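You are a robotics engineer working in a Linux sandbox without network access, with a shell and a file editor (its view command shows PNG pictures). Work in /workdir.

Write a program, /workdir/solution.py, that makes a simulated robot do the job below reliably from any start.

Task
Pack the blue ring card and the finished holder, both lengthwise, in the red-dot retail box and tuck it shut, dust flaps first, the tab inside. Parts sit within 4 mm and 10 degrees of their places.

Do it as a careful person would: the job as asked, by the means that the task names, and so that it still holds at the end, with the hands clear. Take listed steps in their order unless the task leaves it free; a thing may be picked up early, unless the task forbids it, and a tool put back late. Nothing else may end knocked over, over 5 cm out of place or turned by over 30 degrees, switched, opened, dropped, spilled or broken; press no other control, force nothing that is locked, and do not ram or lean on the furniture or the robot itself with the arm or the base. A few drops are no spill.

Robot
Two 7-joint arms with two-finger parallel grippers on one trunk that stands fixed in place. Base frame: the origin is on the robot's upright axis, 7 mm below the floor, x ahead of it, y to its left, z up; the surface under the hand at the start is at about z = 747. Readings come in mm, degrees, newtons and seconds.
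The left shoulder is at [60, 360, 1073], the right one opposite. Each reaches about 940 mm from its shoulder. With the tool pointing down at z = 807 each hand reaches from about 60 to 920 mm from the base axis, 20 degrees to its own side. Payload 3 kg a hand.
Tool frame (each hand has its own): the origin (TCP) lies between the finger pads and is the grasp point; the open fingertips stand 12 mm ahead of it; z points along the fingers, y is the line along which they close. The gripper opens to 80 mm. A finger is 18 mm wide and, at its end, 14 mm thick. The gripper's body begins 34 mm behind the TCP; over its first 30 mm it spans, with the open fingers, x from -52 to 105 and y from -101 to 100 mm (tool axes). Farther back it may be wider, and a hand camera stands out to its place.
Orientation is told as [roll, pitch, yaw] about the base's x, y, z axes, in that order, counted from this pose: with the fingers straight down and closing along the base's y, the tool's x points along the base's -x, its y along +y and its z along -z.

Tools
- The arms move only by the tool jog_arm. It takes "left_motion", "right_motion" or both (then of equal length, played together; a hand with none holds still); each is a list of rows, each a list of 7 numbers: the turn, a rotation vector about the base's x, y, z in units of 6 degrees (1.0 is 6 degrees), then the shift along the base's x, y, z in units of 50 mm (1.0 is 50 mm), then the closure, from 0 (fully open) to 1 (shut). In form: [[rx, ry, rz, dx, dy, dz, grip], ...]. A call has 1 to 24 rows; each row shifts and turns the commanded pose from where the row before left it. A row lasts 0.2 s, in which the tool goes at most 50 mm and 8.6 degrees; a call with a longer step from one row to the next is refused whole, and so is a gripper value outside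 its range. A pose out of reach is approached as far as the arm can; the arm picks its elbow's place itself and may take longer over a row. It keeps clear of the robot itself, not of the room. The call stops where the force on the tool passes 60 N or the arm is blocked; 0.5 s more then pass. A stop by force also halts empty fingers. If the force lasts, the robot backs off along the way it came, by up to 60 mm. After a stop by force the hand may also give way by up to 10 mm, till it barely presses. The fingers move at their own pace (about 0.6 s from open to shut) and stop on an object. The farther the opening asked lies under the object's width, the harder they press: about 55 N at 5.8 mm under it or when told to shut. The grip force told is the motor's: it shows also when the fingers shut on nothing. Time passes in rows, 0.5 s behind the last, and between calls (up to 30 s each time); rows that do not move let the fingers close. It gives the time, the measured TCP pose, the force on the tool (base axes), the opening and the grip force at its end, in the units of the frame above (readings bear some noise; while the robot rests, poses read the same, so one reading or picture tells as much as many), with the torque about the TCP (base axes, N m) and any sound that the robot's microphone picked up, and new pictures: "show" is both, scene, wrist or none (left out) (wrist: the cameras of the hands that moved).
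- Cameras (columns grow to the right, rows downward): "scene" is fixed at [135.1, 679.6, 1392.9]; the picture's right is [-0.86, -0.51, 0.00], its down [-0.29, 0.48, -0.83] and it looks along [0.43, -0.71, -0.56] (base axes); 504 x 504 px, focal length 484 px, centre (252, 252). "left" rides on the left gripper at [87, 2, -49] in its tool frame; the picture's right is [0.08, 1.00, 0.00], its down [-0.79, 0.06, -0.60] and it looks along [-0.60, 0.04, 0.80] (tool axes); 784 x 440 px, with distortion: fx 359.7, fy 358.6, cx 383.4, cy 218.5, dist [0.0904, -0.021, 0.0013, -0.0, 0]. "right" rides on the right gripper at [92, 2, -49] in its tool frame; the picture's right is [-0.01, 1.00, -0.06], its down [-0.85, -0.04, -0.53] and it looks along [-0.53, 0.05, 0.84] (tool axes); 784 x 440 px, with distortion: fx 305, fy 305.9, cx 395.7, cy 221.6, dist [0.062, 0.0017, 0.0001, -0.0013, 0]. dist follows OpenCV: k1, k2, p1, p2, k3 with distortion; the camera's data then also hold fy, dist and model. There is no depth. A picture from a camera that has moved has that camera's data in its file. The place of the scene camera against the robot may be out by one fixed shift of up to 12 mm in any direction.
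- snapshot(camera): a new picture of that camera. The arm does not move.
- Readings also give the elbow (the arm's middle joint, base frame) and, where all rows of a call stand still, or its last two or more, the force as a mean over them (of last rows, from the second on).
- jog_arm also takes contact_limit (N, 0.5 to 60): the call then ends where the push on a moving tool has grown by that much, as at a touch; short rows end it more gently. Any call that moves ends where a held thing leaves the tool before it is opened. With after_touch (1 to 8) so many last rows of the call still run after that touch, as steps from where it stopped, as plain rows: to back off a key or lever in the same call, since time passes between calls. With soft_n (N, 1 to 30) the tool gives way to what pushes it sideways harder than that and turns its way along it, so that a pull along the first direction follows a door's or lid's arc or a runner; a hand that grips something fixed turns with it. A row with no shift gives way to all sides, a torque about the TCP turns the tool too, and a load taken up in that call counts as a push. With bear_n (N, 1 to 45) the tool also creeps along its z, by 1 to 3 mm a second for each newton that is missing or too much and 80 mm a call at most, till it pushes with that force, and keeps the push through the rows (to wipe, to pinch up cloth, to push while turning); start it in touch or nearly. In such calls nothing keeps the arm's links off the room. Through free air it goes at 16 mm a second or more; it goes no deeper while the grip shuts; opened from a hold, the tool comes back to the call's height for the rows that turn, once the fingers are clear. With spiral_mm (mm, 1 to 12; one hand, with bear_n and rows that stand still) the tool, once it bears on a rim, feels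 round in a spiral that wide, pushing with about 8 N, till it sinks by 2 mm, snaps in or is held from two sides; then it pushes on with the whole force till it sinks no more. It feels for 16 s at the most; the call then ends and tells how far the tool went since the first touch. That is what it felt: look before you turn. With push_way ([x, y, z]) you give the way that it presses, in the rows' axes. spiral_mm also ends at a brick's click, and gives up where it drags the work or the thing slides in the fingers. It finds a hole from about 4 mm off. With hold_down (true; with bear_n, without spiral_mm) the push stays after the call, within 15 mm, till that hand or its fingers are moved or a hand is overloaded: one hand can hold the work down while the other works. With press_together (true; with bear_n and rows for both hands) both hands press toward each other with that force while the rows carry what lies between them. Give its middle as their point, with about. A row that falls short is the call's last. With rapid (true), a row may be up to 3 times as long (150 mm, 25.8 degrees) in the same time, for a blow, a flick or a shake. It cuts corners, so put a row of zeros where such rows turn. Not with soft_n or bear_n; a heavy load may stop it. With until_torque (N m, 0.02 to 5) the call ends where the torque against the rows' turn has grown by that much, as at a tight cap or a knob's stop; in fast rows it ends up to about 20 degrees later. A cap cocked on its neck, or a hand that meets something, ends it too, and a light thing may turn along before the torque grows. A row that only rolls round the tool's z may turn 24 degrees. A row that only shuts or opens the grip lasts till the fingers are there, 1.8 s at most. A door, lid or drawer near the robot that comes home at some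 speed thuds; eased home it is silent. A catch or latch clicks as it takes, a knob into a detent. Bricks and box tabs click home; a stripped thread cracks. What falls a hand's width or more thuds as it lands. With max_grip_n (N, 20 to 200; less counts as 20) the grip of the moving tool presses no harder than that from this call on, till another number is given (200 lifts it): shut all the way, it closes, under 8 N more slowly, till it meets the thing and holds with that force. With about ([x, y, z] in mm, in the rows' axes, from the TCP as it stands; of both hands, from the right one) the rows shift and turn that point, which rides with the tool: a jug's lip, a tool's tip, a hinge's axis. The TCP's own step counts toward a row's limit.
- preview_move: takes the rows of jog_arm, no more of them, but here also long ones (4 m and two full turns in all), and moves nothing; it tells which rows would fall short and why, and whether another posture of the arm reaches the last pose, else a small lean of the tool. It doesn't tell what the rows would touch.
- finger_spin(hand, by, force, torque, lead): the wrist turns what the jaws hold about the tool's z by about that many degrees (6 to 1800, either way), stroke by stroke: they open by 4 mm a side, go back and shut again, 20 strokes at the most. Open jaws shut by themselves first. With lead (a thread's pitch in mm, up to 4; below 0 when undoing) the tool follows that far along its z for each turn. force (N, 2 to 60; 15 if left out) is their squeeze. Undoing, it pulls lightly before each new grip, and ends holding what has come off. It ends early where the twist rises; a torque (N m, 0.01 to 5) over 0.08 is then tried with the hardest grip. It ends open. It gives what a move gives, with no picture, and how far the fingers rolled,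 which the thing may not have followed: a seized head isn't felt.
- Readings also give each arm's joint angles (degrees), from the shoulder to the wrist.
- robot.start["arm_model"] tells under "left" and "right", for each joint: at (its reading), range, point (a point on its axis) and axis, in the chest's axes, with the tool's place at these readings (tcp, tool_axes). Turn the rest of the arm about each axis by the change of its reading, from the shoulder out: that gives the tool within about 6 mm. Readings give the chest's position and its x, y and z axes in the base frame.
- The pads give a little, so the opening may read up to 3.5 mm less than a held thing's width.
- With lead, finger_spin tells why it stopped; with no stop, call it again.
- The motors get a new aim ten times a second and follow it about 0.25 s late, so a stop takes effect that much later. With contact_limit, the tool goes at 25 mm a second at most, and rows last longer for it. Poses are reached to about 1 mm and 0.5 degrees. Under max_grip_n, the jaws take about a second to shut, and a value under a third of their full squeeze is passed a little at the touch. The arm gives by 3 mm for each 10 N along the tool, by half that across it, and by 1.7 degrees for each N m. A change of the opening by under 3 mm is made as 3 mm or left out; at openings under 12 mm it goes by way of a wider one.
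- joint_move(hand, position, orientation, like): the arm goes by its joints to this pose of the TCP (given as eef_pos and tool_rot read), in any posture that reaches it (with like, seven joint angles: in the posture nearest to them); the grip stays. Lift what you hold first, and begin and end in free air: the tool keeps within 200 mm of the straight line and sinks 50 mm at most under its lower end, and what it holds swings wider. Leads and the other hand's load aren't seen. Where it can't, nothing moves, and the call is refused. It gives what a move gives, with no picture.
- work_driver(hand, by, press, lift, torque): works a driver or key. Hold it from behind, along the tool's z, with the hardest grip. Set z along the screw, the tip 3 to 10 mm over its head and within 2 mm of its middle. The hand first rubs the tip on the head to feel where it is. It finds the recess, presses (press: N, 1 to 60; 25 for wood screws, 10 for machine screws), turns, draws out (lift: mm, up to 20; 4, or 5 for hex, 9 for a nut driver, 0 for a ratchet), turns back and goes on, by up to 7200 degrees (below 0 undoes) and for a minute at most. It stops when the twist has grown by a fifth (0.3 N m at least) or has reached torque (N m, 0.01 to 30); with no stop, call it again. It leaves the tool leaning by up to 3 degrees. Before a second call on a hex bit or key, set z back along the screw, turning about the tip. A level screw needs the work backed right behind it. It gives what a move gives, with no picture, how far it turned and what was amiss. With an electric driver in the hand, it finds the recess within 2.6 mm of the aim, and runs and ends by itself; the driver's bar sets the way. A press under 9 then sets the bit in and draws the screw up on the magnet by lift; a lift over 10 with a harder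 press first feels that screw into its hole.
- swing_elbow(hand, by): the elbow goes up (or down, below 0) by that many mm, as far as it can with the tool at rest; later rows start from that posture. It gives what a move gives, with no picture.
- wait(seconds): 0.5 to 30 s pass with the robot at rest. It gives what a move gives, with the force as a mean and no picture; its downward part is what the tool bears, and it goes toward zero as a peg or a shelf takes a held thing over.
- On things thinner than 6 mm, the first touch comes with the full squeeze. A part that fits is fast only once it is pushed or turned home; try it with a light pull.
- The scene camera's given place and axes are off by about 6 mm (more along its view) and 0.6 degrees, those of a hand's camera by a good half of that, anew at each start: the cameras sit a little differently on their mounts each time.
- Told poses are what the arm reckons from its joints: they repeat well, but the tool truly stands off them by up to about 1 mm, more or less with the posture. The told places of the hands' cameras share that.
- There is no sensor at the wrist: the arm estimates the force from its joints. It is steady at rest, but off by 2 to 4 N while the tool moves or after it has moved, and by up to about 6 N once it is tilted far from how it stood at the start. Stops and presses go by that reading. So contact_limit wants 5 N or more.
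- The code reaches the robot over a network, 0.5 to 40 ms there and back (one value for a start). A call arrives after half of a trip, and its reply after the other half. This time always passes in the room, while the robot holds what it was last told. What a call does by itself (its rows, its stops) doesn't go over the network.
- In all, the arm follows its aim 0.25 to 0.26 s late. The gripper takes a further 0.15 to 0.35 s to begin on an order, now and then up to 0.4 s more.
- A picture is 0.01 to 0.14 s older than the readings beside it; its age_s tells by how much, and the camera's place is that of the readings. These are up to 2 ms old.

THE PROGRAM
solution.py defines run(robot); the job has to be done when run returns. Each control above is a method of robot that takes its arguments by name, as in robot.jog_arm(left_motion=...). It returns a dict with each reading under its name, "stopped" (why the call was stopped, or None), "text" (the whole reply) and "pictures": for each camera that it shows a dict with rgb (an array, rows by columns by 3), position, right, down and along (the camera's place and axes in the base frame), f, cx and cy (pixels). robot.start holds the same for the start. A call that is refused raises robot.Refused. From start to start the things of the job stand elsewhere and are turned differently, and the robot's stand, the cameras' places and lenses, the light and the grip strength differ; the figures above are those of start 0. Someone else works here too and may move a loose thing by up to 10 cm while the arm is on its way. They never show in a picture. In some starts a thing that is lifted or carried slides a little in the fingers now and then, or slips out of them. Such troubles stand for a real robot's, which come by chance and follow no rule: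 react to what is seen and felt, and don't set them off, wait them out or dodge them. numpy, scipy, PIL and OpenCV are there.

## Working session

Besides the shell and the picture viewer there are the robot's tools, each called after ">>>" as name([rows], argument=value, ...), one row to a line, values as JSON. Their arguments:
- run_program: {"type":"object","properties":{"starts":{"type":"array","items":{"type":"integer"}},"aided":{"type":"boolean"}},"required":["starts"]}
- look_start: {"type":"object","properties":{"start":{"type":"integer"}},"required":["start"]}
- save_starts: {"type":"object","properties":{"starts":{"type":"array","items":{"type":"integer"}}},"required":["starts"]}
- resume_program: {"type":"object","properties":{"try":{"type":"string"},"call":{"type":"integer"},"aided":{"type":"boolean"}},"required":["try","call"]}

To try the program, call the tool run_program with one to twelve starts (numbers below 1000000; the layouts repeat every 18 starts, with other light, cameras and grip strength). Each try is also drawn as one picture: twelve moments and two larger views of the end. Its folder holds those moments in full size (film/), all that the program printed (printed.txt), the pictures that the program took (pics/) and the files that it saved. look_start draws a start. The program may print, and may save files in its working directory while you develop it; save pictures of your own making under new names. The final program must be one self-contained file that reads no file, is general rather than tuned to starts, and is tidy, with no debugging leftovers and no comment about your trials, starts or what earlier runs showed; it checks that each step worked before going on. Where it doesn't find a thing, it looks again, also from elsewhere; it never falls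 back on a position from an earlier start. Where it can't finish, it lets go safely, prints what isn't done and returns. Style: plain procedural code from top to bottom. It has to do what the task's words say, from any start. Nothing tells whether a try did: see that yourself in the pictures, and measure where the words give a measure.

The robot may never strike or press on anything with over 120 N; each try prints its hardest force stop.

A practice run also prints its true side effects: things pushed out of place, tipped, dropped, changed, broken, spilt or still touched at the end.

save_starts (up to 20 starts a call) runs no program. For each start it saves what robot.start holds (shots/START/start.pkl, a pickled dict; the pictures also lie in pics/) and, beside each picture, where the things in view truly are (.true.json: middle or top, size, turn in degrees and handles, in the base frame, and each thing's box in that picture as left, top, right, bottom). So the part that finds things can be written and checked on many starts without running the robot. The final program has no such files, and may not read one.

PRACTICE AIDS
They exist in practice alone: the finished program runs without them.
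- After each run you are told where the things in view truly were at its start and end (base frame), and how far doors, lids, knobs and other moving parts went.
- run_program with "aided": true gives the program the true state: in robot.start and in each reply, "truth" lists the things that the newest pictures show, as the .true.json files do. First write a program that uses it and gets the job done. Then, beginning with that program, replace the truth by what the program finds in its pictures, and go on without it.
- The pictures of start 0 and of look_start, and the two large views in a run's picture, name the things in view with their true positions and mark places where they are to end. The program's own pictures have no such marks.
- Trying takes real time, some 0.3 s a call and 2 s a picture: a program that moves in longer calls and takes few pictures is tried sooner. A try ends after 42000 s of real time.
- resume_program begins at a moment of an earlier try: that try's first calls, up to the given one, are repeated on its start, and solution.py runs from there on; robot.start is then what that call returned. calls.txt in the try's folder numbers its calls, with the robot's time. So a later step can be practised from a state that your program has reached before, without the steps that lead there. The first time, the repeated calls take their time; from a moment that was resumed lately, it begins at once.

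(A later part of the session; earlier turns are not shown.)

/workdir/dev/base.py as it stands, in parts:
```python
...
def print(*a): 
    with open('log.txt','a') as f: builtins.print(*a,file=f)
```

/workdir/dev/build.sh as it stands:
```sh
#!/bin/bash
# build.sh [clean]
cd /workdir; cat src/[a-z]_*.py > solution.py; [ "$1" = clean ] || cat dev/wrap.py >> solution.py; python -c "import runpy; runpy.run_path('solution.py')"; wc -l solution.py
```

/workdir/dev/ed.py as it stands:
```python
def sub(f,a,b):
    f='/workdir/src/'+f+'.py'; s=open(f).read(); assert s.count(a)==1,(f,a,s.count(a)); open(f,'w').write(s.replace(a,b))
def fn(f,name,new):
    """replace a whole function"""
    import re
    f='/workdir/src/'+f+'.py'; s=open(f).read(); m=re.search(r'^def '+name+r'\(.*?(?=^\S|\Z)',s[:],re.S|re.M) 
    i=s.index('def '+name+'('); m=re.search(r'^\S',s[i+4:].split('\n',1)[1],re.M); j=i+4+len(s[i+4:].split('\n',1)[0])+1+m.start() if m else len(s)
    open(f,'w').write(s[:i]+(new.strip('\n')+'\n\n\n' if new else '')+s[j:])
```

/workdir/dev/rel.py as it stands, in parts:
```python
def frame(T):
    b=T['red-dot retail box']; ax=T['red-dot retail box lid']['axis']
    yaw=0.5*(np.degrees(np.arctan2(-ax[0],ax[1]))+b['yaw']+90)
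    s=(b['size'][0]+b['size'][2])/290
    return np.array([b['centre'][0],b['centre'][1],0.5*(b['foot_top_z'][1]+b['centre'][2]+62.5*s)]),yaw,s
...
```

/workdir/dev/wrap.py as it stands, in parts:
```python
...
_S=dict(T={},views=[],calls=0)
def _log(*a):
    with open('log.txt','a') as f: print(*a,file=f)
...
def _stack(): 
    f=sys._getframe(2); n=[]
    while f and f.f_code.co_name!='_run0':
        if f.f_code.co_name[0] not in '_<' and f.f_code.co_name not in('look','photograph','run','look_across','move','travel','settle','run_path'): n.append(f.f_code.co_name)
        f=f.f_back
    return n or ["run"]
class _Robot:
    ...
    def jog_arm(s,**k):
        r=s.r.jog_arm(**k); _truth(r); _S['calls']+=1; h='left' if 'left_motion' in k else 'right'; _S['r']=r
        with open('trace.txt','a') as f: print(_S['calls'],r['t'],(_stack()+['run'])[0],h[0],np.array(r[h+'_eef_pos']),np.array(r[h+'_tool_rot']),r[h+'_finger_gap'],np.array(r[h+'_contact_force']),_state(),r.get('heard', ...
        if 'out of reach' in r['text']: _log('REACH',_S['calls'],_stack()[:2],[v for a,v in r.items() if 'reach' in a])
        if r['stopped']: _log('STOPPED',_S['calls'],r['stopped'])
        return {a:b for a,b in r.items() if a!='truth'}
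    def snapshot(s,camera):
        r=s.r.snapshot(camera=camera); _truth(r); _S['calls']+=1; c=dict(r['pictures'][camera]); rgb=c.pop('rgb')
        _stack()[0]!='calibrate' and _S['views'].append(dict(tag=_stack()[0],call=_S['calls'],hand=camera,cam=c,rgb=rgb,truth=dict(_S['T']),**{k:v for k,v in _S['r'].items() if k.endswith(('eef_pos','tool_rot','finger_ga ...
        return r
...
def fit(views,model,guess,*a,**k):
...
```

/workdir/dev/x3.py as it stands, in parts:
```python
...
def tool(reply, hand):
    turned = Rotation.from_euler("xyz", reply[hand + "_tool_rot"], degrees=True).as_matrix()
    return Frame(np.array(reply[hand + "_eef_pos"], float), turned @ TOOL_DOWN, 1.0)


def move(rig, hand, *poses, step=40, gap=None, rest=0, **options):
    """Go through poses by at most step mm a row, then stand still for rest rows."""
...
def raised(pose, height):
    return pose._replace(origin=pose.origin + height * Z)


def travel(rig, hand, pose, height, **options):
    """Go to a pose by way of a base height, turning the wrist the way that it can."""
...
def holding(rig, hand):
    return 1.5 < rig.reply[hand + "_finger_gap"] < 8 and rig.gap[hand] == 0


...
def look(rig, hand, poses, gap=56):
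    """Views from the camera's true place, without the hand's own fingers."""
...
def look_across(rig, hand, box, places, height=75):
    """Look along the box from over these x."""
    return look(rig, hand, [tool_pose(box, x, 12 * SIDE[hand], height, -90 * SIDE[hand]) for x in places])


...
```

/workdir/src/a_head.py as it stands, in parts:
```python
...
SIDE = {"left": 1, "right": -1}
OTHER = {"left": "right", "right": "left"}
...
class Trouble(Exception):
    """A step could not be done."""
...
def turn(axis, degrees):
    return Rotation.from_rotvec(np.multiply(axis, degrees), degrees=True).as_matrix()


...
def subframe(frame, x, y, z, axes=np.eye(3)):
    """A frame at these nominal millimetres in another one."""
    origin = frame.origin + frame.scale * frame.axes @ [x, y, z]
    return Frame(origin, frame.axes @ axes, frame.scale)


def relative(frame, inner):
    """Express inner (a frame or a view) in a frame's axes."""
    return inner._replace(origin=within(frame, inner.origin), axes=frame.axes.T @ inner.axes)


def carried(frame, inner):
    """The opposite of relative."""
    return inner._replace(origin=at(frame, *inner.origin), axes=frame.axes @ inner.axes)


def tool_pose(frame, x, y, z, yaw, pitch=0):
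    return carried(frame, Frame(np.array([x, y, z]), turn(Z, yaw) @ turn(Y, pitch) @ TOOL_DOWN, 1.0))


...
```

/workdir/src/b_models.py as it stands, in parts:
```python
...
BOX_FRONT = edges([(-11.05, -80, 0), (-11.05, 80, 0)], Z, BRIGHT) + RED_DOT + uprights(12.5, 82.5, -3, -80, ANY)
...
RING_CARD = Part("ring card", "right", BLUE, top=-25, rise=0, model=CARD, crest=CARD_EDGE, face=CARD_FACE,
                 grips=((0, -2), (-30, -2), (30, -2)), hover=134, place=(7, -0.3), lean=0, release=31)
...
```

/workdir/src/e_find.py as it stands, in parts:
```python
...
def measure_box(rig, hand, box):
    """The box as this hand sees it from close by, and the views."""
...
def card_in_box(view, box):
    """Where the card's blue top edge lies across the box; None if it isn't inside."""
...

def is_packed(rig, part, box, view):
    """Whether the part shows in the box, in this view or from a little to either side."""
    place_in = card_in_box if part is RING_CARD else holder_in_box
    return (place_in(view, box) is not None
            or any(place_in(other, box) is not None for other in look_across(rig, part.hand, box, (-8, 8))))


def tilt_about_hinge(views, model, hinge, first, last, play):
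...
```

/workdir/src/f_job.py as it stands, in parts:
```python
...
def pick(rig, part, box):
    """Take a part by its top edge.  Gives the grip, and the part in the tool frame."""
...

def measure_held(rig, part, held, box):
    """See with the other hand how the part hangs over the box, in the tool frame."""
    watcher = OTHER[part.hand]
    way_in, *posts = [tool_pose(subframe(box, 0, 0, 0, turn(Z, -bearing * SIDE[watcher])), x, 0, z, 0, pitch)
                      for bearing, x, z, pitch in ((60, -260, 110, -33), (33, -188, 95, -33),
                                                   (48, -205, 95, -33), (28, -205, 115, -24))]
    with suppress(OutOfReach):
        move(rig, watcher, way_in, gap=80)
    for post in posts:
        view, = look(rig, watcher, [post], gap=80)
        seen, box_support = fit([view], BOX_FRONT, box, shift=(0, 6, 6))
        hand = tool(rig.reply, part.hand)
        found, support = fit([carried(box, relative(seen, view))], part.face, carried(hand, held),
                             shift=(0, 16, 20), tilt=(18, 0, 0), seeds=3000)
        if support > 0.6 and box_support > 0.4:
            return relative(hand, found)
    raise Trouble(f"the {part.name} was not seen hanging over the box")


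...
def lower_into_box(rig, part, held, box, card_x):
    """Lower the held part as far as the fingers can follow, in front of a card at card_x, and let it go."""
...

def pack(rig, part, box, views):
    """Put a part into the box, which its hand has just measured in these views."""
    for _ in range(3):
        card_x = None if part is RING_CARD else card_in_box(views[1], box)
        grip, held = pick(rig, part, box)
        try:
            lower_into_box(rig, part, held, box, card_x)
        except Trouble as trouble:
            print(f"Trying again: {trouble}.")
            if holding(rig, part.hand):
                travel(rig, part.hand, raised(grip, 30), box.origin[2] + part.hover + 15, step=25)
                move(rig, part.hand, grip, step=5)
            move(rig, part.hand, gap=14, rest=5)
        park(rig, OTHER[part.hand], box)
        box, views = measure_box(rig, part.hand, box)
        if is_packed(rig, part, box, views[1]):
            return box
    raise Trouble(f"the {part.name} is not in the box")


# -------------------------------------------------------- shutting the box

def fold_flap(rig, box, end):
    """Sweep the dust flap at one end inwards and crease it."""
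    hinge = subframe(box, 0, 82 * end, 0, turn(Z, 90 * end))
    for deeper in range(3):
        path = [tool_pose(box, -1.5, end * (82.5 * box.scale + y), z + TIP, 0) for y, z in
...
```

>>> resume_program(try="033_start30", call=203)

```text
start 30: the program ran to its end; ended at 253 s after 5 calls; force stops 0; side effects: retail holder is still touched; picture: runs/034_start30/film.png
truly, at the start (base frame, mm): ring card middle [394.0, -194.0, 792.0], turned 92.0 degrees; finished holder middle [395.0, 196.0, 768.0], turned 162.0 degrees; red-dot retail box right dust flap middle [489.0, -69.0, 875.0], turned to 92.0 degrees (shut 0.0, open 90.0); red-dot retail box tuck tab middle [499.0, 13.0, 895.0], turned to 20.0 degrees (shut 90.0, open 22.0); red-dot retail box lid middle [499.0, 13.0, 878.0], turned to 100.0 degrees (shut 0.0, open 110.0); red-dot retail box left dust flap middle [483.0, 93.0, 875.0], turned to 92.0 degrees (shut 0.0, open 90.0); red-dot retail box middle [485.0, 12.0, 805.0], turned -88.0 degrees; green-sealed box middle [559.0, 448.0, 798.0], turned -91.0 degrees; red-sealed box middle [617.0, 445.0, 798.0], turned -91.0 degrees; packing pallet middle [446.0, 11.0, 757.0], turned -88.0 degrees; blue-sealed box middle [675.0, 446.0, 798.0], turned -91.0 degrees; retail box leaflet middle [753.0, 39.0, 864.0], turned -92.0 degrees; orange-sealed box middle [733.0, 442.0, 798.0], turned -91.0 degrees; ribbed foam stand middle [646.0, 446.0, 748.0], turned -91.0 degrees
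truly, at the end (base frame, mm): ring card middle [491.0, 13.0, 795.0], turned 92.0 degrees; finished holder middle [484.0, 14.0, 931.0], turned -88.0 degrees; red-dot retail box tuck tab middle [517.0, 13.0, 886.0], turned to 11.4 degrees (shut 90.0, open 22.0); red-dot retail box lid middle [504.0, 13.0, 874.0], turned to 140.0 degrees (shut 0.0, open 110.0); red-dot retail box right dust flap middle [488.0, -69.0, 875.0], turned to 91.5 degrees (shut 0.0, open 90.0); red-dot retail box left dust flap middle [482.0, 93.0, 875.0], turned to 91.5 degrees (shut 0.0, open 90.0); red-dot retail box middle [484.0, 12.0, 805.0], turned -88.0 degrees; packing pallet middle [446.0, 11.0, 757.0], turned -88.0 degrees; retail box leaflet middle [753.0, 39.0, 864.0], turned -92.0 degrees
truly, parts that move: red-dot retail box right dust flap turns from 0 (shut) to 90 (open) degrees: 92 at the start, 91.5 to 92 on the way, 91.5 at the end; red-dot retail box tuck tab turns from 90 (shut) to 22 (open) degrees: 20 at the start, -0 to 20 on the way, 11.4 at the end; red-dot retail box lid turns from 0 (shut) to 110 (open) degrees: 100 at the start, 100 to 175 on the way, 140 at the end; red-dot retail box left dust flap turns from 0 (shut) to 90 (open) degrees: 92 at the start, 91.5 to 92 on the way, 91.5 at the end
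start
  l tcp[485. -24. 960.] rot[ 0.  1. 92.] el[  11.   42. 1130.] q[-66. -82.  83. 115.  80.  93.  90.]
  r tcp[ 428. -328. 1037.] rot[-0.  0. 52.] el[ -14. -441. 1380.] q[ 30. -32. -24. 153. -15.  58. -35.]
(60, -260, 110, -33)
  l tcp[485. -23. 960.] rot[ 0.  1. 92.] el[  11.   42. 1131.] q[-66. -81.  82. 115.  80.  93.  90.]
  r tcp[ 363. -218.  977.] rot[ -0. -33.  62.] el[-105. -300. 1348.] q[ -6. -44.  32. 174.  74.  43. -96.]
the right hand can't reach its place ['row 1 (row 1: the arm would meet the other arm; short by 4.0 mm and 1.0 degrees)']
(33, -188, 95, -33)
  l tcp[485. -23. 960.] rot[ 0.  1. 92.] el[  11.   42. 1131.] q[-66. -81.  82. 115.  80.  93.  90.]
  r tcp[ 356. -190.  974.] rot[  0. -33.  56.] el[-143. -240. 1299.] q[-15. -54.  51. 174.  87.  51. -89.]
swung
  l tcp[485. -23. 960.] rot[ 0.  1. 92.] el[  11.   42. 1131.] q[-66. -81.  82. 115.  80.  93.  90.]
  r tcp[ 356. -191.  974.] rot[  0. -33.  56.] el[-140. -247. 1305.] q[-14. -53.  50. 174.  87.  50. -89.]
the right hand can't reach its place ['row 1 (row 1: the arm would meet the other arm; short by 33.0 mm and 7.0 degrees)']
(33, -188, 95, -33)
  l tcp[485. -23. 960.] rot[ 0.  1. 92.] el[  11.   42. 1131.] q[-66. -81.  82. 115.  80.  93.  90.]
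  r tcp[ 356. -191.  974.] rot[  0. -33.  56.] el[-140. -247. 1305.] q[-14. -53.  50. 174.  87.  50. -89.]
swung left
  l tcp[485. -23. 960.] rot[ 0.  1. 92.] el[  73.  154. 1326.] q[-71. -32. 108. 119.  39.  56. 108.]
  r tcp[ 356. -191.  974.] rot[  0. -33.  56.] el[-141. -247. 1304.] q[-14. -53.  50. 174.  87.  50. -89.]
```

```bash
cd /workdir && cat > /tmp/e.py <<'E'
exec(open('/workdir/dev/ed.py').read())
fn('d_move','park','''
def lift_elbow(rig, hand):
    """Swing an elbow that has sunk towards the other arm out of its way."""
    if SIDE[hand] * rig.reply[hand + "_elbow"][1] < 150:
        rig.reply = rig.robot.swing_elbow(hand=hand, by=250)


def park(rig, hand, box):
    lift_elbow(rig, OTHER[hand])
    travel(rig, hand, tool_pose(box, -70, 340 * SIDE[hand], 170, -50 * SIDE[hand]), box.origin[2] + 80)
''')
fn('f_job','measure_held','''
def measure_held(rig, part, held, box):
    """See with the other hand how the part hangs over the box, in the tool frame."""
    lift_elbow(rig, part.hand)
    for bearing, z, pitch in ((35, 160, -21), (50, 160, -21), (33, 100, -28)):
        post = tool_pose(subframe(box, 0, 0, 0, turn(Z, bearing * SIDE[part.hand])), -198, 0, z, 0, pitch)
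        view, = look(rig, OTHER[part.hand], [post], gap=80)
        seen, box_support = fit([view], BOX_FRONT, box, shift=(0, 6, 6))
        hand = tool(rig.reply, part.hand)
        found, support = fit([carried(box, relative(seen, view))], part.face, carried(hand, held),
                             shift=(0, 16, 20), tilt=(18, 0, 0), seeds=3000)
        if support > 0.6 and box_support > 0.4:
            return relative(hand, found)
    raise Trouble(f"the {part.name} was not seen hanging over the box")
''')
fn('e_find','is_packed','''
def is_packed(rig, part, box, view):
    """Whether the part shows in the box, in this view or from a little to either side."""
    place_in = card_in_box if part is RING_CARD else holder_in_box
    return (place_in(view, box) is not None
            or any(place_in(other, box) is not None for other in look_across(rig, part.hand, box, (-8, 8))))
''')
fn('f_job','pack','''
def pack(rig, part, box, views):
    """Put a part into the box, which its hand has just measured in these views."""
    for _ in range(3):
        card_x = None if part is RING_CARD else card_in_box(views[1], box)
        grip, held = pick(rig, part, box)
        try:
            lower_into_box(rig, part, held, box, card_x)
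            went_in = True
        except Trouble as trouble:
            print(f"Looking again: {trouble}.")
            went_in = False
            if holding(rig, part.hand):
                travel(rig, part.hand, raised(grip, 30), box.origin[2] + part.hover + 15, step=25)
                with suppress(Trouble):
                    move(rig, part.hand, grip, step=5, contact_limit=8)
            move(rig, part.hand, gap=14, rest=5)
        park(rig, OTHER[part.hand], box)
        box, views = measure_box(rig, part.hand, box)
        if is_packed(rig, part, box, views[1]):
            return box
        if went_in and (card_in_box(views[1], box) or 0) < 0:
            print("Not as it should be: the ring card has tipped forwards over the holder.")
            return box
    raise Trouble(f"the {part.name} is not in the box")
''')
E
python /tmp/e.py && python - <<'E'
s=open('/workdir/dev/wrap.py').read()
s=s.replace("r.get('heard',''),r['stopped'] or '',file=f)","r.get('heard',''),r['stopped'] or '','#',*[np.round(r[g+k]).astype(int) for g in('left','right') for k in('_elbow','_joint angles')],file=f)")
s=s.replace("    def snapshot(s,camera):","    def swing_elbow(s,**k):\n        r=s.r.swing_elbow(**k); _S['calls']+=1; _log('SWING',_S['calls'],_stack()[:2],_S['r'][k['hand']+'_elbow'],r[k['hand']+'_elbow']); _S['r']=r; return r\n    def snapshot(s,camera):")
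open('/workdir/dev/wrap.py','w').write(s)
E
grep -n "^# ---" src/f_job.py; dev/build.sh
```

```text
1:# --------------------------------------------------------- filling the box
155:# -------------------------------------------------------- shutting the box
976 solution.py
```

>>> run_program(starts=[30,32,33,39,40,41,42,43,44,45,46,47], aided=true)

```text
start 30: the program ran to its end; ended at 462 s after 368 calls; force stops 0; side effects: none; picture: runs/035_start30/film.png
truly, at the start (base frame, mm): ring card middle [394.0, -194.0, 792.0], turned 92.0 degrees; finished holder middle [395.0, 196.0, 768.0], turned 162.0 degrees; red-dot retail box right dust flap middle [489.0, -69.0, 875.0], turned to 92.0 degrees (shut 0.0, open 90.0); red-dot retail box tuck tab middle [499.0, 13.0, 895.0], turned to 20.0 degrees (shut 90.0, open 22.0); red-dot retail box lid middle [499.0, 13.0, 878.0], turned to 100.0 degrees (shut 0.0, open 110.0); red-dot retail box left dust flap middle [483.0, 93.0, 875.0], turned to 92.0 degrees (shut 0.0, open 90.0); red-dot retail box middle [485.0, 12.0, 805.0], turned -88.0 degrees; green-sealed box middle [559.0, 448.0, 798.0], turned -91.0 degrees; red-sealed box middle [617.0, 445.0, 798.0], turned -91.0 degrees; packing pallet middle [446.0, 11.0, 757.0], turned -88.0 degrees; blue-sealed box middle [675.0, 446.0, 798.0], turned -91.0 degrees; retail box leaflet middle [753.0, 39.0, 864.0], turned -92.0 degrees; orange-sealed box middle [733.0, 442.0, 798.0], turned -91.0 degrees; ribbed foam stand middle [646.0, 446.0, 748.0], turned -91.0 degrees
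truly, at the end (base frame, mm): ring card middle [491.0, 11.0, 795.0], turned 92.0 degrees; finished holder middle [396.0, 200.0, 768.0], turned 162.0 degrees; red-dot retail box tuck tab middle [517.0, 13.0, 886.0], turned to 11.8 degrees (shut 90.0, open 22.0); red-dot retail box lid middle [504.0, 13.0, 874.0], turned to 139.9 degrees (shut 0.0, open 110.0); red-dot retail box left dust flap middle [482.0, 93.0, 875.0], turned to 91.1 degrees (shut 0.0, open 90.0); red-dot retail box right dust flap middle [488.0, -69.0, 875.0], turned to 91.1 degrees (shut 0.0, open 90.0); red-dot retail box middle [484.0, 12.0, 805.0], turned -88.0 degrees; packing pallet middle [446.0, 11.0, 757.0], turned -88.0 degrees; retail box leaflet middle [753.0, 39.0, 864.0], turned -92.0 degrees
truly, parts that move: red-dot retail box right dust flap turns from 0 (shut) to 90 (open) degrees: 92 at the start, 91.1 to 92 on the way, 91.1 at the end; red-dot retail box tuck tab turns from 90 (shut) to 22 (open) degrees: 20 at the start, -0 to 20 on the way, 11.8 at the end; red-dot retail box lid turns from 0 (shut) to 110 (open) degrees: 100 at the start, 100 to 175 on the way, 139.9 at the end; red-dot retail box left dust flap turns from 0 (shut) to 90 (open) degrees: 92 at the start, 91.1 to 92 on the way, 91.1 at the end
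Looking again: the holder does not go into the box.
Looking again: the holder does not go into the box.
Looking again: the holder does not go into the box.
Stopped: the holder is not in the box. Not done: pack the holder, fold the dust flaps, tuck the box shut.

start 32: the program ran to its end; ended at 278 s after 216 calls; force stops 0; side effects: none; picture: runs/035_start32/film.png
truly, at the start (base frame, mm): ring card middle [446.0, -104.0, 795.0], turned 95.0 degrees; finished holder middle [418.0, 283.0, 770.0], turned 154.0 degrees; red-dot retail box right dust flap middle [534.0, 26.0, 877.0], turned to 92.0 degrees (shut 0.0, open 90.0); red-dot retail box tuck tab middle [541.0, 107.0, 897.0], turned to 20.0 degrees (shut 90.0, open 22.0); red-dot retail box lid middle [540.0, 107.0, 880.0], turned to 100.0 degrees (shut 0.0, open 110.0); red-dot retail box left dust flap middle [520.0, 187.0, 877.0], turned to 92.0 degrees (shut 0.0, open 90.0); red-dot retail box middle [527.0, 106.0, 807.0], turned -85.0 degrees; packing pallet middle [487.0, 103.0, 759.0], turned -85.0 degrees; green-sealed box middle [606.0, 619.0, 800.0], turned -95.0 degrees; red-sealed box middle [664.0, 612.0, 800.0], turned -95.0 degrees; blue-sealed box middle [722.0, 610.0, 800.0], turned -95.0 degrees; retail box leaflet middle [785.0, 213.0, 866.0], turned -75.0 degrees; ribbed foam stand middle [693.0, 612.0, 750.0], turned -95.0 degrees; orange-sealed box middle [779.0, 603.0, 800.0], turned -95.0 degrees
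truly, at the end (base frame, mm): ring card middle [533.0, 106.0, 798.0], turned 96.0 degrees; finished holder middle [417.0, 283.0, 770.0], turned 154.0 degrees; red-dot retail box left dust flap middle [519.0, 187.0, 877.0], turned to 91.6 degrees (shut 0.0, open 90.0); red-dot retail box lid middle [546.0, 108.0, 876.0], turned to 139.6 degrees (shut 0.0, open 110.0); red-dot retail box tuck tab middle [558.0, 109.0, 889.0], turned to 11.3 degrees (shut 90.0, open 22.0); red-dot retail box middle [526.0, 106.0, 807.0], turned -85.0 degrees; red-dot retail box right dust flap middle [534.0, 26.0, 877.0], turned to 91.6 degrees (shut 0.0, open 90.0); packing pallet middle [487.0, 103.0, 759.0], turned -85.0 degrees; green-sealed box middle [606.0, 619.0, 800.0], turned -95.0 degrees; retail box leaflet middle [785.0, 213.0, 866.0], turned -75.0 degrees
truly, parts that move: red-dot retail box right dust flap turns from 0 (shut) to 90 (open) degrees: 92 at the start, 91.6 to 92 on the way, 91.6 at the end; red-dot retail box tuck tab turns from 90 (shut) to 22 (open) degrees: 20 at the start, -0 to 20 on the way, 11.3 at the end; red-dot retail box lid turns from 0 (shut) to 110 (open) degrees: 100 at the start, 100 to 175 on the way, 139.6 at the end; red-dot retail box left dust flap turns from 0 (shut) to 90 (open) degrees: 92 at the start, 91.6 to 92 on the way, 91.6 at the end
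Looking again: the holder does not go into the box.
Stopped: the left hand can't reach its place. Not done: pack the holder, fold the dust flaps, tuck the box shut.

start 33: the program ran to its end; ended at 476 s after 358 calls; force stops 0; side effects: none; picture: runs/035_start33/film.png
truly, at the start (base frame, mm): ring card middle [369.0, -146.0, 803.0], turned 89.0 degrees; finished holder middle [377.0, 232.0, 783.0], turned -91.0 degrees; orange-sealed box middle [687.0, 454.0, 812.0], turned -124.0 degrees; blue-sealed box middle [640.0, 488.0, 812.0], turned -124.0 degrees; red-sealed box middle [591.0, 519.0, 812.0], turned -124.0 degrees; red-dot retail box right dust flap middle [465.0, -33.0, 881.0], turned to 92.0 degrees (shut 0.0, open 90.0); green-sealed box middle [544.0, 553.0, 812.0], turned -124.0 degrees; red-dot retail box left dust flap middle [468.0, 120.0, 881.0], turned to 92.0 degrees (shut 0.0, open 90.0); red-dot retail box tuck tab middle [480.0, 43.0, 900.0], turned to 20.0 degrees (shut 90.0, open 22.0); ribbed foam stand middle [616.0, 504.0, 763.0], turned -124.0 degrees; red-dot retail box lid middle [479.0, 43.0, 884.0], turned to 100.0 degrees (shut 0.0, open 110.0); retail box leaflet middle [720.0, 114.0, 878.0], turned -92.0 degrees; red-dot retail box middle [466.0, 43.0, 815.0], turned -91.0 degrees; packing pallet middle [429.0, 44.0, 770.0], turned -91.0 degrees
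truly, at the end (base frame, mm): red-dot retail box right dust flap middle [465.0, -25.0, 873.0], turned to 0.8 degrees (shut 0.0, open 90.0); red-dot retail box lid middle [466.0, 43.0, 874.0], turned to -0.0 degrees (shut 0.0, open 110.0); red-dot retail box middle [466.0, 43.0, 815.0], turned -91.0 degrees; retail box leaflet middle [720.0, 114.0, 878.0], turned -92.0 degrees; packing pallet middle [429.0, 44.0, 770.0], turned -91.0 degrees
truly, parts that move: red-dot retail box right dust flap turns from 0 (shut) to 90 (open) degrees: 92 at the start, -0 to 92 on the way, 0.8 at the end; red-dot retail box left dust flap turns from 0 (shut) to 90 (open) degrees: 92 at the start, -0 to 92 on the way, 0.8 at the end; red-dot retail box tuck tab turns from 90 (shut) to 22 (open) degrees: 20 at the start, -0 to 125 on the way, 87.8 at the end; red-dot retail box lid turns from 0 (shut) to 110 (open) degrees: 100 at the start, -0 to 175 on the way, -0 at the end
Looking again: the holder does not go into the box.
The card and the holder are packed, and the box is tucked shut.

start 39: the program ran to its end; ended at 402 s after 302 calls; force stops 0; side effects: none; picture: runs/035_start39/film.png
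truly, at the start (base frame, mm): ring card middle [398.0, -226.0, 799.0], turned 93.0 degrees; finished holder middle [365.0, 147.0, 776.0], turned 170.0 degrees; red-dot retail box right dust flap middle [488.0, -106.0, 878.0], turned to 92.0 degrees (shut 0.0, open 90.0); red-dot retail box tuck tab middle [498.0, -27.0, 898.0], turned to 20.0 degrees (shut 90.0, open 22.0); red-dot retail box left dust flap middle [481.0, 50.0, 878.0], turned to 92.0 degrees (shut 0.0, open 90.0); red-dot retail box lid middle [497.0, -27.0, 881.0], turned to 100.0 degrees (shut 0.0, open 110.0); green-sealed box middle [624.0, 380.0, 808.0], turned -47.0 degrees; red-dot retail box middle [484.0, -28.0, 811.0], turned -87.0 degrees; red-sealed box middle [668.0, 418.0, 808.0], turned -47.0 degrees; retail box leaflet middle [736.0, -140.0, 873.0], turned -85.0 degrees; packing pallet middle [447.0, -30.0, 765.0], turned -87.0 degrees; blue-sealed box middle [708.0, 459.0, 808.0], turned -47.0 degrees; ribbed foam stand middle [687.0, 439.0, 757.0], turned -47.0 degrees
truly, at the end (base frame, mm): red-dot retail box right dust flap middle [488.0, -98.0, 870.0], turned to 0.8 degrees (shut 0.0, open 90.0); red-dot retail box lid middle [485.0, -29.0, 871.0], turned to -0.0 degrees (shut 0.0, open 110.0); red-dot retail box middle [484.0, -29.0, 811.0], turned -87.0 degrees; retail box leaflet middle [736.0, -140.0, 873.0], turned -85.0 degrees; packing pallet middle [447.0, -30.0, 765.0], turned -87.0 degrees
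truly, parts that move: red-dot retail box right dust flap turns from 0 (shut) to 90 (open) degrees: 92 at the start, -0 to 92 on the way, 0.8 at the end; red-dot retail box tuck tab turns from 90 (shut) to 22 (open) degrees: 20 at the start, 0.4 to 120 on the way, 87.8 at the end; red-dot retail box left dust flap turns from 0 (shut) to 90 (open) degrees: 92 at the start, -0 to 92 on the way, 0.8 at the end; red-dot retail box lid turns from 0 (shut) to 110 (open) degrees: 100 at the start, -0 to 175 on the way, -0 at the end; export carton right bottom flap turns from 90 (shut) to 0 (open) degrees: -0 at the start, -0 to -0 on the way, -0 at the end
Not as it should be: the ring card has tipped forwards over the holder.
The card and the holder are packed, and the box is tucked shut.

start 40: the program ran to its end; ended at 412 s after 308 calls; force stops 0; side effects: none; picture: runs/035_start40/film.png
truly, at the start (base frame, mm): ring card middle [454.0, -299.0, 809.0], turned 85.0 degrees; finished holder middle [478.0, 83.0, 784.0], turned 171.0 degrees; red-dot retail box right dust flap middle [564.0, -187.0, 891.0], turned to 92.0 degrees (shut 0.0, open 90.0); red-dot retail box left dust flap middle [580.0, -26.0, 891.0], turned to 92.0 degrees (shut 0.0, open 90.0); red-dot retail box tuck tab middle [586.0, -108.0, 912.0], turned to 20.0 degrees (shut 90.0, open 22.0); red-dot retail box lid middle [585.0, -108.0, 894.0], turned to 100.0 degrees (shut 0.0, open 110.0); red-dot retail box middle [572.0, -107.0, 821.0], turned -95.0 degrees; blue-sealed box middle [783.0, 315.0, 814.0], turned -121.0 degrees; red-sealed box middle [732.0, 344.0, 814.0], turned -121.0 degrees; orange-sealed box middle [831.0, 284.0, 814.0], turned -121.0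 degrees; green-sealed box middle [683.0, 375.0, 814.0], turned -121.0 degrees; packing pallet middle [532.0, -103.0, 773.0], turned -95.0 degrees; retail box leaflet middle [857.0, -105.0, 880.0], turned -107.0 degrees; ribbed foam stand middle [758.0, 330.0, 764.0], turned -121.0 degrees
truly, at the end (base frame, mm): red-dot retail box right dust flap middle [565.0, -179.0, 882.0], turned to 0.9 degrees (shut 0.0, open 90.0); red-dot retail box lid middle [572.0, -107.0, 884.0], turned to -0.0 degrees (shut 0.0, open 110.0); red-dot retail box middle [571.0, -107.0, 821.0], turned -95.0 degrees; packing pallet middle [532.0, -103.0, 773.0], turned -95.0 degrees; retail box leaflet middle [857.0, -105.0, 880.0], turned -107.0 degrees
truly, parts that move: red-dot retail box right dust flap turns from 0 (shut) to 90 (open) degrees: 92 at the start, -0 to 92 on the way, 0.9 at the end; red-dot retail box left dust flap turns from 0 (shut) to 90 (open) degrees: 92 at the start, -0 to 92 on the way, 0.9 at the end; red-dot retail box tuck tab turns from 90 (shut) to 22 (open) degrees: 20 at the start, -0 to 123.9 on the way, 87.8 at the end; red-dot retail box lid turns from 0 (shut) to 110 (open) degrees: 100 at the start, -0 to 175 on the way, -0 at the end
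The card and the holder are packed, and the box is tucked shut.

start 41: the program ran to its end; ended at 394 s after 295 calls; force stops 0; side effects: none; picture: runs/035_start41/film.png
truly, at the start (base frame, mm): ring card middle [400.0, -262.0, 805.0], turned 90.0 degrees; finished holder middle [404.0, 107.0, 782.0], turned 6.0 degrees; red-dot retail box left dust flap middle [493.0, 9.0, 884.0], turned to 92.0 degrees (shut 0.0, open 90.0); red-dot retail box right dust flap middle [494.0, -145.0, 884.0], turned to 92.0 degrees (shut 0.0, open 90.0); red-dot retail box tuck tab middle [507.0, -68.0, 903.0], turned to 20.0 degrees (shut 90.0, open 22.0); red-dot retail box lid middle [506.0, -68.0, 887.0], turned to 100.0 degrees (shut 0.0, open 110.0); red-dot retail box middle [493.0, -68.0, 817.0], turned -90.0 degrees; green-sealed box middle [573.0, 362.0, 814.0], turned -95.0 degrees; red-sealed box middle [631.0, 355.0, 814.0], turned -95.0 degrees; packing pallet middle [455.0, -68.0, 771.0], turned -90.0 degrees; blue-sealed box middle [689.0, 352.0, 814.0], turned -95.0 degrees; retail box leaflet middle [754.0, -126.0, 879.0], turned -82.0 degrees; orange-sealed box middle [747.0, 345.0, 814.0], turned -95.0 degrees; ribbed foam stand middle [660.0, 354.0, 764.0], turned -95.0 degrees
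truly, at the end (base frame, mm): red-dot retail box right dust flap middle [494.0, -137.0, 875.0], turned to 0.9 degrees (shut 0.0, open 90.0); red-dot retail box lid middle [493.0, -68.0, 877.0], turned to -0.0 degrees (shut 0.0, open 110.0); red-dot retail box tuck tab middle [483.0, -69.0, 870.0], turned to 87.8 degrees (shut 90.0, open 22.0); red-dot retail box middle [493.0, -68.0, 817.0], turned -89.0 degrees; packing pallet middle [455.0, -68.0, 771.0], turned -90.0 degrees; retail box leaflet middle [754.0, -126.0, 879.0], turned -82.0 degrees
truly, parts that move: red-dot retail box left dust flap turns from 0 (shut) to 90 (open) degrees: 92 at the start, -0 to 92 on the way, 0.9 at the end; red-dot retail box right dust flap turns from 0 (shut) to 90 (open) degrees: 92 at the start, -0 to 92 on the way, 0.9 at the end; red-dot retail box tuck tab turns from 90 (shut) to 22 (open) degrees: 20 at the start, -0 to 122.9 on the way, 87.8 at the end; red-dot retail box lid turns from 0 (shut) to 110 (open) degrees: 100 at the start, -0 to 175 on the way, -0 at the end; export carton right bottom flap turns from 90 (shut) to 0 (open) degrees: -0 at the start, -0 to -0 on the way, -0 at the end; export carton back bottom flap turns from 90 (shut) to 0 (open) degrees: 0 at the start, 0 to 0 on the way, 0 at the end
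The card and the holder are packed, and the box is tucked shut.

start 42: the program ran to its end; ended at 399 s after 295 calls; force stops 0; side effects: none; picture: runs/035_start42/film.png
truly, at the start (base frame, mm): ring card middle [489.0, -220.0, 799.0], turned 94.0 degrees; finished holder middle [481.0, 159.0, 775.0], turned -25.0 degrees; red-dot retail box right dust flap middle [577.0, -97.0, 878.0], turned to 92.0 degrees (shut 0.0, open 90.0); red-dot retail box tuck tab middle [586.0, -19.0, 897.0], turned to 20.0 degrees (shut 90.0, open 22.0); red-dot retail box lid middle [585.0, -19.0, 881.0], turned to 100.0 degrees (shut 0.0, open 110.0); red-sealed box middle [680.0, 407.0, 807.0], turned -97.0 degrees; blue-sealed box middle [738.0, 402.0, 807.0], turned -97.0 degrees; green-sealed box middle [622.0, 416.0, 807.0], turned -97.0 degrees; orange-sealed box middle [795.0, 393.0, 807.0], turned -97.0 degrees; retail box leaflet middle [864.0, 37.0, 873.0], turned -92.0 degrees; red-dot retail box middle [572.0, -20.0, 811.0], turned -86.0 degrees; ribbed foam stand middle [709.0, 405.0, 757.0], turned -97.0 degrees
truly, at the end (base frame, mm): red-dot retail box right dust flap middle [577.0, -89.0, 869.0], turned to 0.8 degrees (shut 0.0, open 90.0); red-dot retail box lid middle [572.0, -20.0, 871.0], turned to -0.0 degrees (shut 0.0, open 110.0); red-dot retail box tuck tab middle [562.0, -21.0, 864.0], turned to 87.8 degrees (shut 90.0, open 22.0); red-dot retail box middle [572.0, -20.0, 811.0], turned -86.0 degrees; packing pallet middle [534.0, -22.0, 765.0], turned -86.0 degrees; retail box leaflet middle [864.0, 37.0, 873.0], turned -92.0 degrees
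truly, parts that move: red-dot retail box right dust flap turns from 0 (shut) to 90 (open) degrees: 92 at the start, 0 to 92 on the way, 0.8 at the end; red-dot retail box tuck tab turns from 90 (shut) to 22 (open) degrees: 20 at the start, -0 to 118.5 on the way, 87.8 at the end; red-dot retail box lid turns from 0 (shut) to 110 (open) degrees: 100 at the start, -0 to 175 on the way, -0 at the end; red-dot retail box left dust flap turns from 0 (shut) to 90 (open) degrees: 92 at the start, -0 to 92 on the way, 0.8 at the end
The card and the holder are packed, and the box is tucked shut.

start 43: the program ran to its end; ended at 402 s after 301 calls; force stops 0; side effects: none; picture: runs/035_start43/film.png
truly, at the start (base frame, mm): ring card middle [440.0, -191.0, 792.0], turned 89.0 degrees; finished holder middle [450.0, 192.0, 771.0], turned -91.0 degrees; red-dot retail box right dust flap middle [538.0, -77.0, 871.0], turned to 92.0 degrees (shut 0.0, open 90.0); red-dot retail box left dust flap middle [542.0, 78.0, 871.0], turned to 92.0 degrees (shut 0.0, open 90.0); red-dot retail box tuck tab middle [553.0, 0.0, 891.0], turned to 20.0 degrees (shut 90.0, open 22.0); red-dot retail box lid middle [553.0, 0.0, 874.0], turned to 100.0 degrees (shut 0.0, open 110.0); green-sealed box middle [653.0, 463.0, 801.0], turned -79.0 degrees; red-dot retail box middle [540.0, 0.0, 804.0], turned -91.0 degrees; red-sealed box middle [710.0, 472.0, 801.0], turned -79.0 degrees; retail box leaflet middle [826.0, 68.0, 866.0], turned -84.0 degrees; packing pallet middle [502.0, 1.0, 758.0], turned -91.0 degrees; blue-sealed box middle [767.0, 484.0, 801.0], turned -79.0 degrees; ribbed foam stand middle [739.0, 479.0, 751.0], turned -79.0 degrees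; orange-sealed box middle [824.0, 493.0, 801.0], turned -79.0 degrees
truly, at the end (base frame, mm): red-dot retail box right dust flap middle [538.0, -69.0, 862.0], turned to 0.9 degrees (shut 0.0, open 90.0); red-dot retail box lid middle [540.0, 0.0, 864.0], turned to -0.0 degrees (shut 0.0, open 110.0); red-dot retail box middle [539.0, 0.0, 804.0], turned -91.0 degrees; packing pallet middle [502.0, 1.0, 758.0], turned -91.0 degrees; retail box leaflet middle [826.0, 68.0, 866.0], turned -84.0 degrees
truly, parts that move: red-dot retail box right dust flap turns from 0 (shut) to 90 (open) degrees: 92 at the start, -0 to 92 on the way, 0.9 at the end; red-dot retail box left dust flap turns from 0 (shut) to 90 (open) degrees: 92 at the start, -0 to 92 on the way, 0.9 at the end; red-dot retail box tuck tab turns from 90 (shut) to 22 (open) degrees: 20 at the start, -0 to 118.3 on the way, 87.8 at the end; red-dot retail box lid turns from 0 (shut) to 110 (open) degrees: 100 at the start, -0 to 175 on the way, -0 at the end
Not as it should be: the ring card has tipped forwards over the holder.
The card and the holder are packed, and the box is tucked shut.

start 44: the program ran to its end; ended at 394 s after 295 calls; force stops 0; side effects: none; picture: runs/035_start44/film.png
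truly, at the start (base frame, mm): ring card middle [485.0, -307.0, 793.0], turned 84.0 degrees; finished holder middle [524.0, 84.0, 768.0], turned -1.0 degrees; red-dot retail box left dust flap middle [613.0, -33.0, 876.0], turned to 92.0 degrees (shut 0.0, open 90.0); red-dot retail box right dust flap middle [597.0, -195.0, 876.0], turned to 92.0 degrees (shut 0.0, open 90.0); green-sealed box middle [699.0, 314.0, 798.0], turned -101.0 degrees; red-dot retail box tuck tab middle [619.0, -115.0, 897.0], turned to 20.0 degrees (shut 90.0, open 22.0); red-sealed box middle [756.0, 302.0, 798.0], turned -101.0 degrees; red-dot retail box lid middle [618.0, -115.0, 879.0], turned to 100.0 degrees (shut 0.0, open 110.0); blue-sealed box middle [813.0, 293.0, 798.0], turned -101.0 degrees; orange-sealed box middle [870.0, 280.0, 798.0], turned -101.0 degrees; ribbed foam stand middle [785.0, 298.0, 748.0], turned -101.0 degrees; red-dot retail box middle [604.0, -114.0, 805.0], turned -96.0 degrees; packing pallet middle [565.0, -110.0, 757.0], turned -96.0 degrees
truly, at the end (base frame, mm): red-dot retail box lid middle [604.0, -114.0, 868.0], turned to -0.0 degrees (shut 0.0, open 110.0); red-dot retail box middle [604.0, -114.0, 805.0], turned -95.0 degrees; retail box leaflet middle [844.0, -183.0, 864.0], turned -97.0 degrees; packing pallet middle [565.0, -110.0, 757.0], turned -96.0 degrees
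truly, parts that move: red-dot retail box left dust flap turns from 0 (shut) to 90 (open) degrees: 92 at the start, -0 to 92 on the way, 0.8 at the end; red-dot retail box right dust flap turns from 0 (shut) to 90 (open) degrees: 92 at the start, -0 to 92 on the way, 0.8 at the end; red-dot retail box tuck tab turns from 90 (shut) to 22 (open) degrees: 20 at the start, -0 to 117.3 on the way, 88.1 at the end; red-dot retail box lid turns from 0 (shut) to 110 (open) degrees: 100 at the start, -0 to 175 on the way, -0 at the end
The card and the holder are packed, and the box is tucked shut.

start 45: the program ran to its end; ended at 388 s after 295 calls; force stops 0; side effects: none; picture: runs/035_start45/film.png
truly, at the start (base frame, mm): ring card middle [415.0, -178.0, 794.0], turned 88.0 degrees; finished holder middle [438.0, 194.0, 773.0], turned -90.0 degrees; green-sealed box middle [634.0, 381.0, 803.0], turned -37.0 degrees; red-dot retail box tuck tab middle [547.0, 6.0, 892.0], turned to 20.0 degrees (shut 90.0, open 22.0); red-dot retail box lid middle [546.0, 6.0, 875.0], turned to 100.0 degrees (shut 0.0, open 110.0); red-dot retail box right dust flap middle [534.0, -71.0, 873.0], turned to 92.0 degrees (shut 0.0, open 90.0); red-sealed box middle [671.0, 426.0, 803.0], turned -37.0 degrees; blue-sealed box middle [704.0, 473.0, 803.0], turned -37.0 degrees; red-dot retail box middle [533.0, 6.0, 806.0], turned -90.0 degrees; ribbed foam stand middle [687.0, 450.0, 753.0], turned -37.0 degrees; orange-sealed box middle [741.0, 518.0, 803.0], turned -37.0 degrees; packing pallet middle [496.0, 6.0, 760.0], turned -90.0 degrees; retail box leaflet middle [832.0, -35.0, 868.0], turned -83.0 degrees
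truly, at the end (base frame, mm): red-dot retail box right dust flap middle [534.0, -64.0, 864.0], turned to 0.9 degrees (shut 0.0, open 90.0); red-dot retail box lid middle [533.0, 5.0, 865.0], turned to -0.0 degrees (shut 0.0, open 110.0); red-dot retail box middle [533.0, 5.0, 806.0], turned -90.0 degrees; packing pallet middle [496.0, 6.0, 760.0], turned -90.0 degrees; retail box leaflet middle [832.0, -35.0, 868.0], turned -83.0 degrees; green-sealed box middle [634.0, 381.0, 803.0], turned -37.0 degrees
truly, parts that move: red-dot retail box tuck tab turns from 90 (shut) to 22 (open) degrees: 20 at the start, -0 to 116.6 on the way, 87.8 at the end; red-dot retail box lid turns from 0 (shut) to 110 (open) degrees: 100 at the start, -0 to 175 on the way, -0 at the end; red-dot retail box right dust flap turns from 0 (shut) to 90 (open) degrees: 92 at the start, -0 to 92 on the way, 0.9 at the end; red-dot retail box left dust flap turns from 0 (shut) to 90 (open) degrees: 92 at the start, -0 to 92 on the way, 0.9 at the end
The card and the holder are packed, and the box is tucked shut.

start 46: the program ran to its end; ended at 387 s after 295 calls; force stops 0; side effects: none; picture: runs/035_start46/film.png
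truly, at the start (base frame, mm): ring card middle [444.0, -207.0, 807.0], turned 93.0 degrees; finished holder middle [432.0, 168.0, 784.0], turned -15.0 degrees; red-dot retail box left dust flap middle [529.0, 77.0, 889.0], turned to 92.0 degrees (shut 0.0, open 90.0); red-dot retail box tuck tab middle [546.0, -2.0, 909.0], turned to 20.0 degrees (shut 90.0, open 22.0); red-dot retail box lid middle [545.0, -2.0, 892.0], turned to 100.0 degrees (shut 0.0, open 110.0); red-dot retail box right dust flap middle [536.0, -83.0, 889.0], turned to 92.0 degrees (shut 0.0, open 90.0); red-dot retail box middle [532.0, -3.0, 820.0], turned -87.0 degrees; packing pallet middle [493.0, -5.0, 772.0], turned -87.0 degrees; green-sealed box middle [619.0, 508.0, 814.0], turned -99.0 degrees; retail box leaflet middle [800.0, 32.0, 880.0], turned -77.0 degrees; red-sealed box middle [675.0, 497.0, 814.0], turned -99.0 degrees; blue-sealed box middle [733.0, 489.0, 814.0], turned -99.0 degrees
truly, at the end (base frame, mm): red-dot retail box lid middle [532.0, -3.0, 881.0], turned to -0.0 degrees (shut 0.0, open 110.0); red-dot retail box middle [531.0, -3.0, 820.0], turned -87.0 degrees; packing pallet middle [493.0, -5.0, 772.0], turned -87.0 degrees; retail box leaflet middle [800.0, 32.0, 880.0], turned -77.0 degrees
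truly, parts that move: red-dot retail box left dust flap turns from 0 (shut) to 90 (open) degrees: 92 at the start, -0 to 92 on the way, 0.9 at the end; red-dot retail box tuck tab turns from 90 (shut) to 22 (open) degrees: 20 at the start, -0 to 117.9 on the way, 87.9 at the end; red-dot retail box lid turns from 0 (shut) to 110 (open) degrees: 100 at the start, -0 to 175 on the way, -0 at the end; red-dot retail box right dust flap turns from 0 (shut) to 90 (open) degrees: 92 at the start, -0 to 92 on the way, 0.9 at the end
The card and the holder are packed, and the box is tucked shut.

start 47: the program ran to its end; ended at 408 s after 296 calls; force stops 0; side effects: none; picture: runs/035_start47/film.png
truly, at the start (base frame, mm): ring card middle [492.0, -160.0, 807.0], turned 91.0 degrees; finished holder middle [475.0, 210.0, 785.0], turned 36.0 degrees; red-dot retail box right dust flap middle [585.0, -44.0, 885.0], turned to 92.0 degrees (shut 0.0, open 90.0); red-dot retail box left dust flap middle [583.0, 109.0, 885.0], turned to 92.0 degrees (shut 0.0, open 90.0); green-sealed box middle [649.0, 450.0, 816.0], turned -98.0 degrees; red-dot retail box tuck tab middle [597.0, 32.0, 904.0], turned to 20.0 degrees (shut 90.0, open 22.0); red-dot retail box lid middle [596.0, 32.0, 888.0], turned to 100.0 degrees (shut 0.0, open 110.0); red-sealed box middle [706.0, 440.0, 816.0], turned -98.0 degrees; red-dot retail box middle [583.0, 32.0, 819.0], turned -89.0 degrees; blue-sealed box middle [764.0, 434.0, 816.0], turned -98.0 degrees; ribbed foam stand middle [735.0, 438.0, 766.0], turned -98.0 degrees; packing pallet middle [546.0, 32.0, 774.0], turned -89.0 degrees; orange-sealed box middle [820.0, 424.0, 816.0], turned -98.0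 degrees
truly, at the end (base frame, mm): red-dot retail box right dust flap middle [584.0, -36.0, 877.0], turned to 0.8 degrees (shut 0.0, open 90.0); red-dot retail box lid middle [584.0, 32.0, 878.0], turned to -0.0 degrees (shut 0.0, open 110.0); red-dot retail box middle [583.0, 32.0, 819.0], turned -89.0 degrees; packing pallet middle [546.0, 32.0, 774.0], turned -89.0 degrees; retail box leaflet middle [875.0, 32.0, 882.0], turned -80.0 degrees
truly, parts that move: red-dot retail box right dust flap turns from 0 (shut) to 90 (open) degrees: 92 at the start, 0.4 to 92 on the way, 0.8 at the end; red-dot retail box left dust flap turns from 0 (shut) to 90 (open) degrees: 92 at the start, 0.5 to 92 on the way, 0.8 at the end; red-dot retail box tuck tab turns from 90 (shut) to 22 (open) degrees: 20 at the start, -0 to 125 on the way, 87.8 at the end; red-dot retail box lid turns from 0 (shut) to 110 (open) degrees: 100 at the start, -0 to 175 on the way, -0 at the end
The card and the holder are packed, and the box is tucked shut.
```

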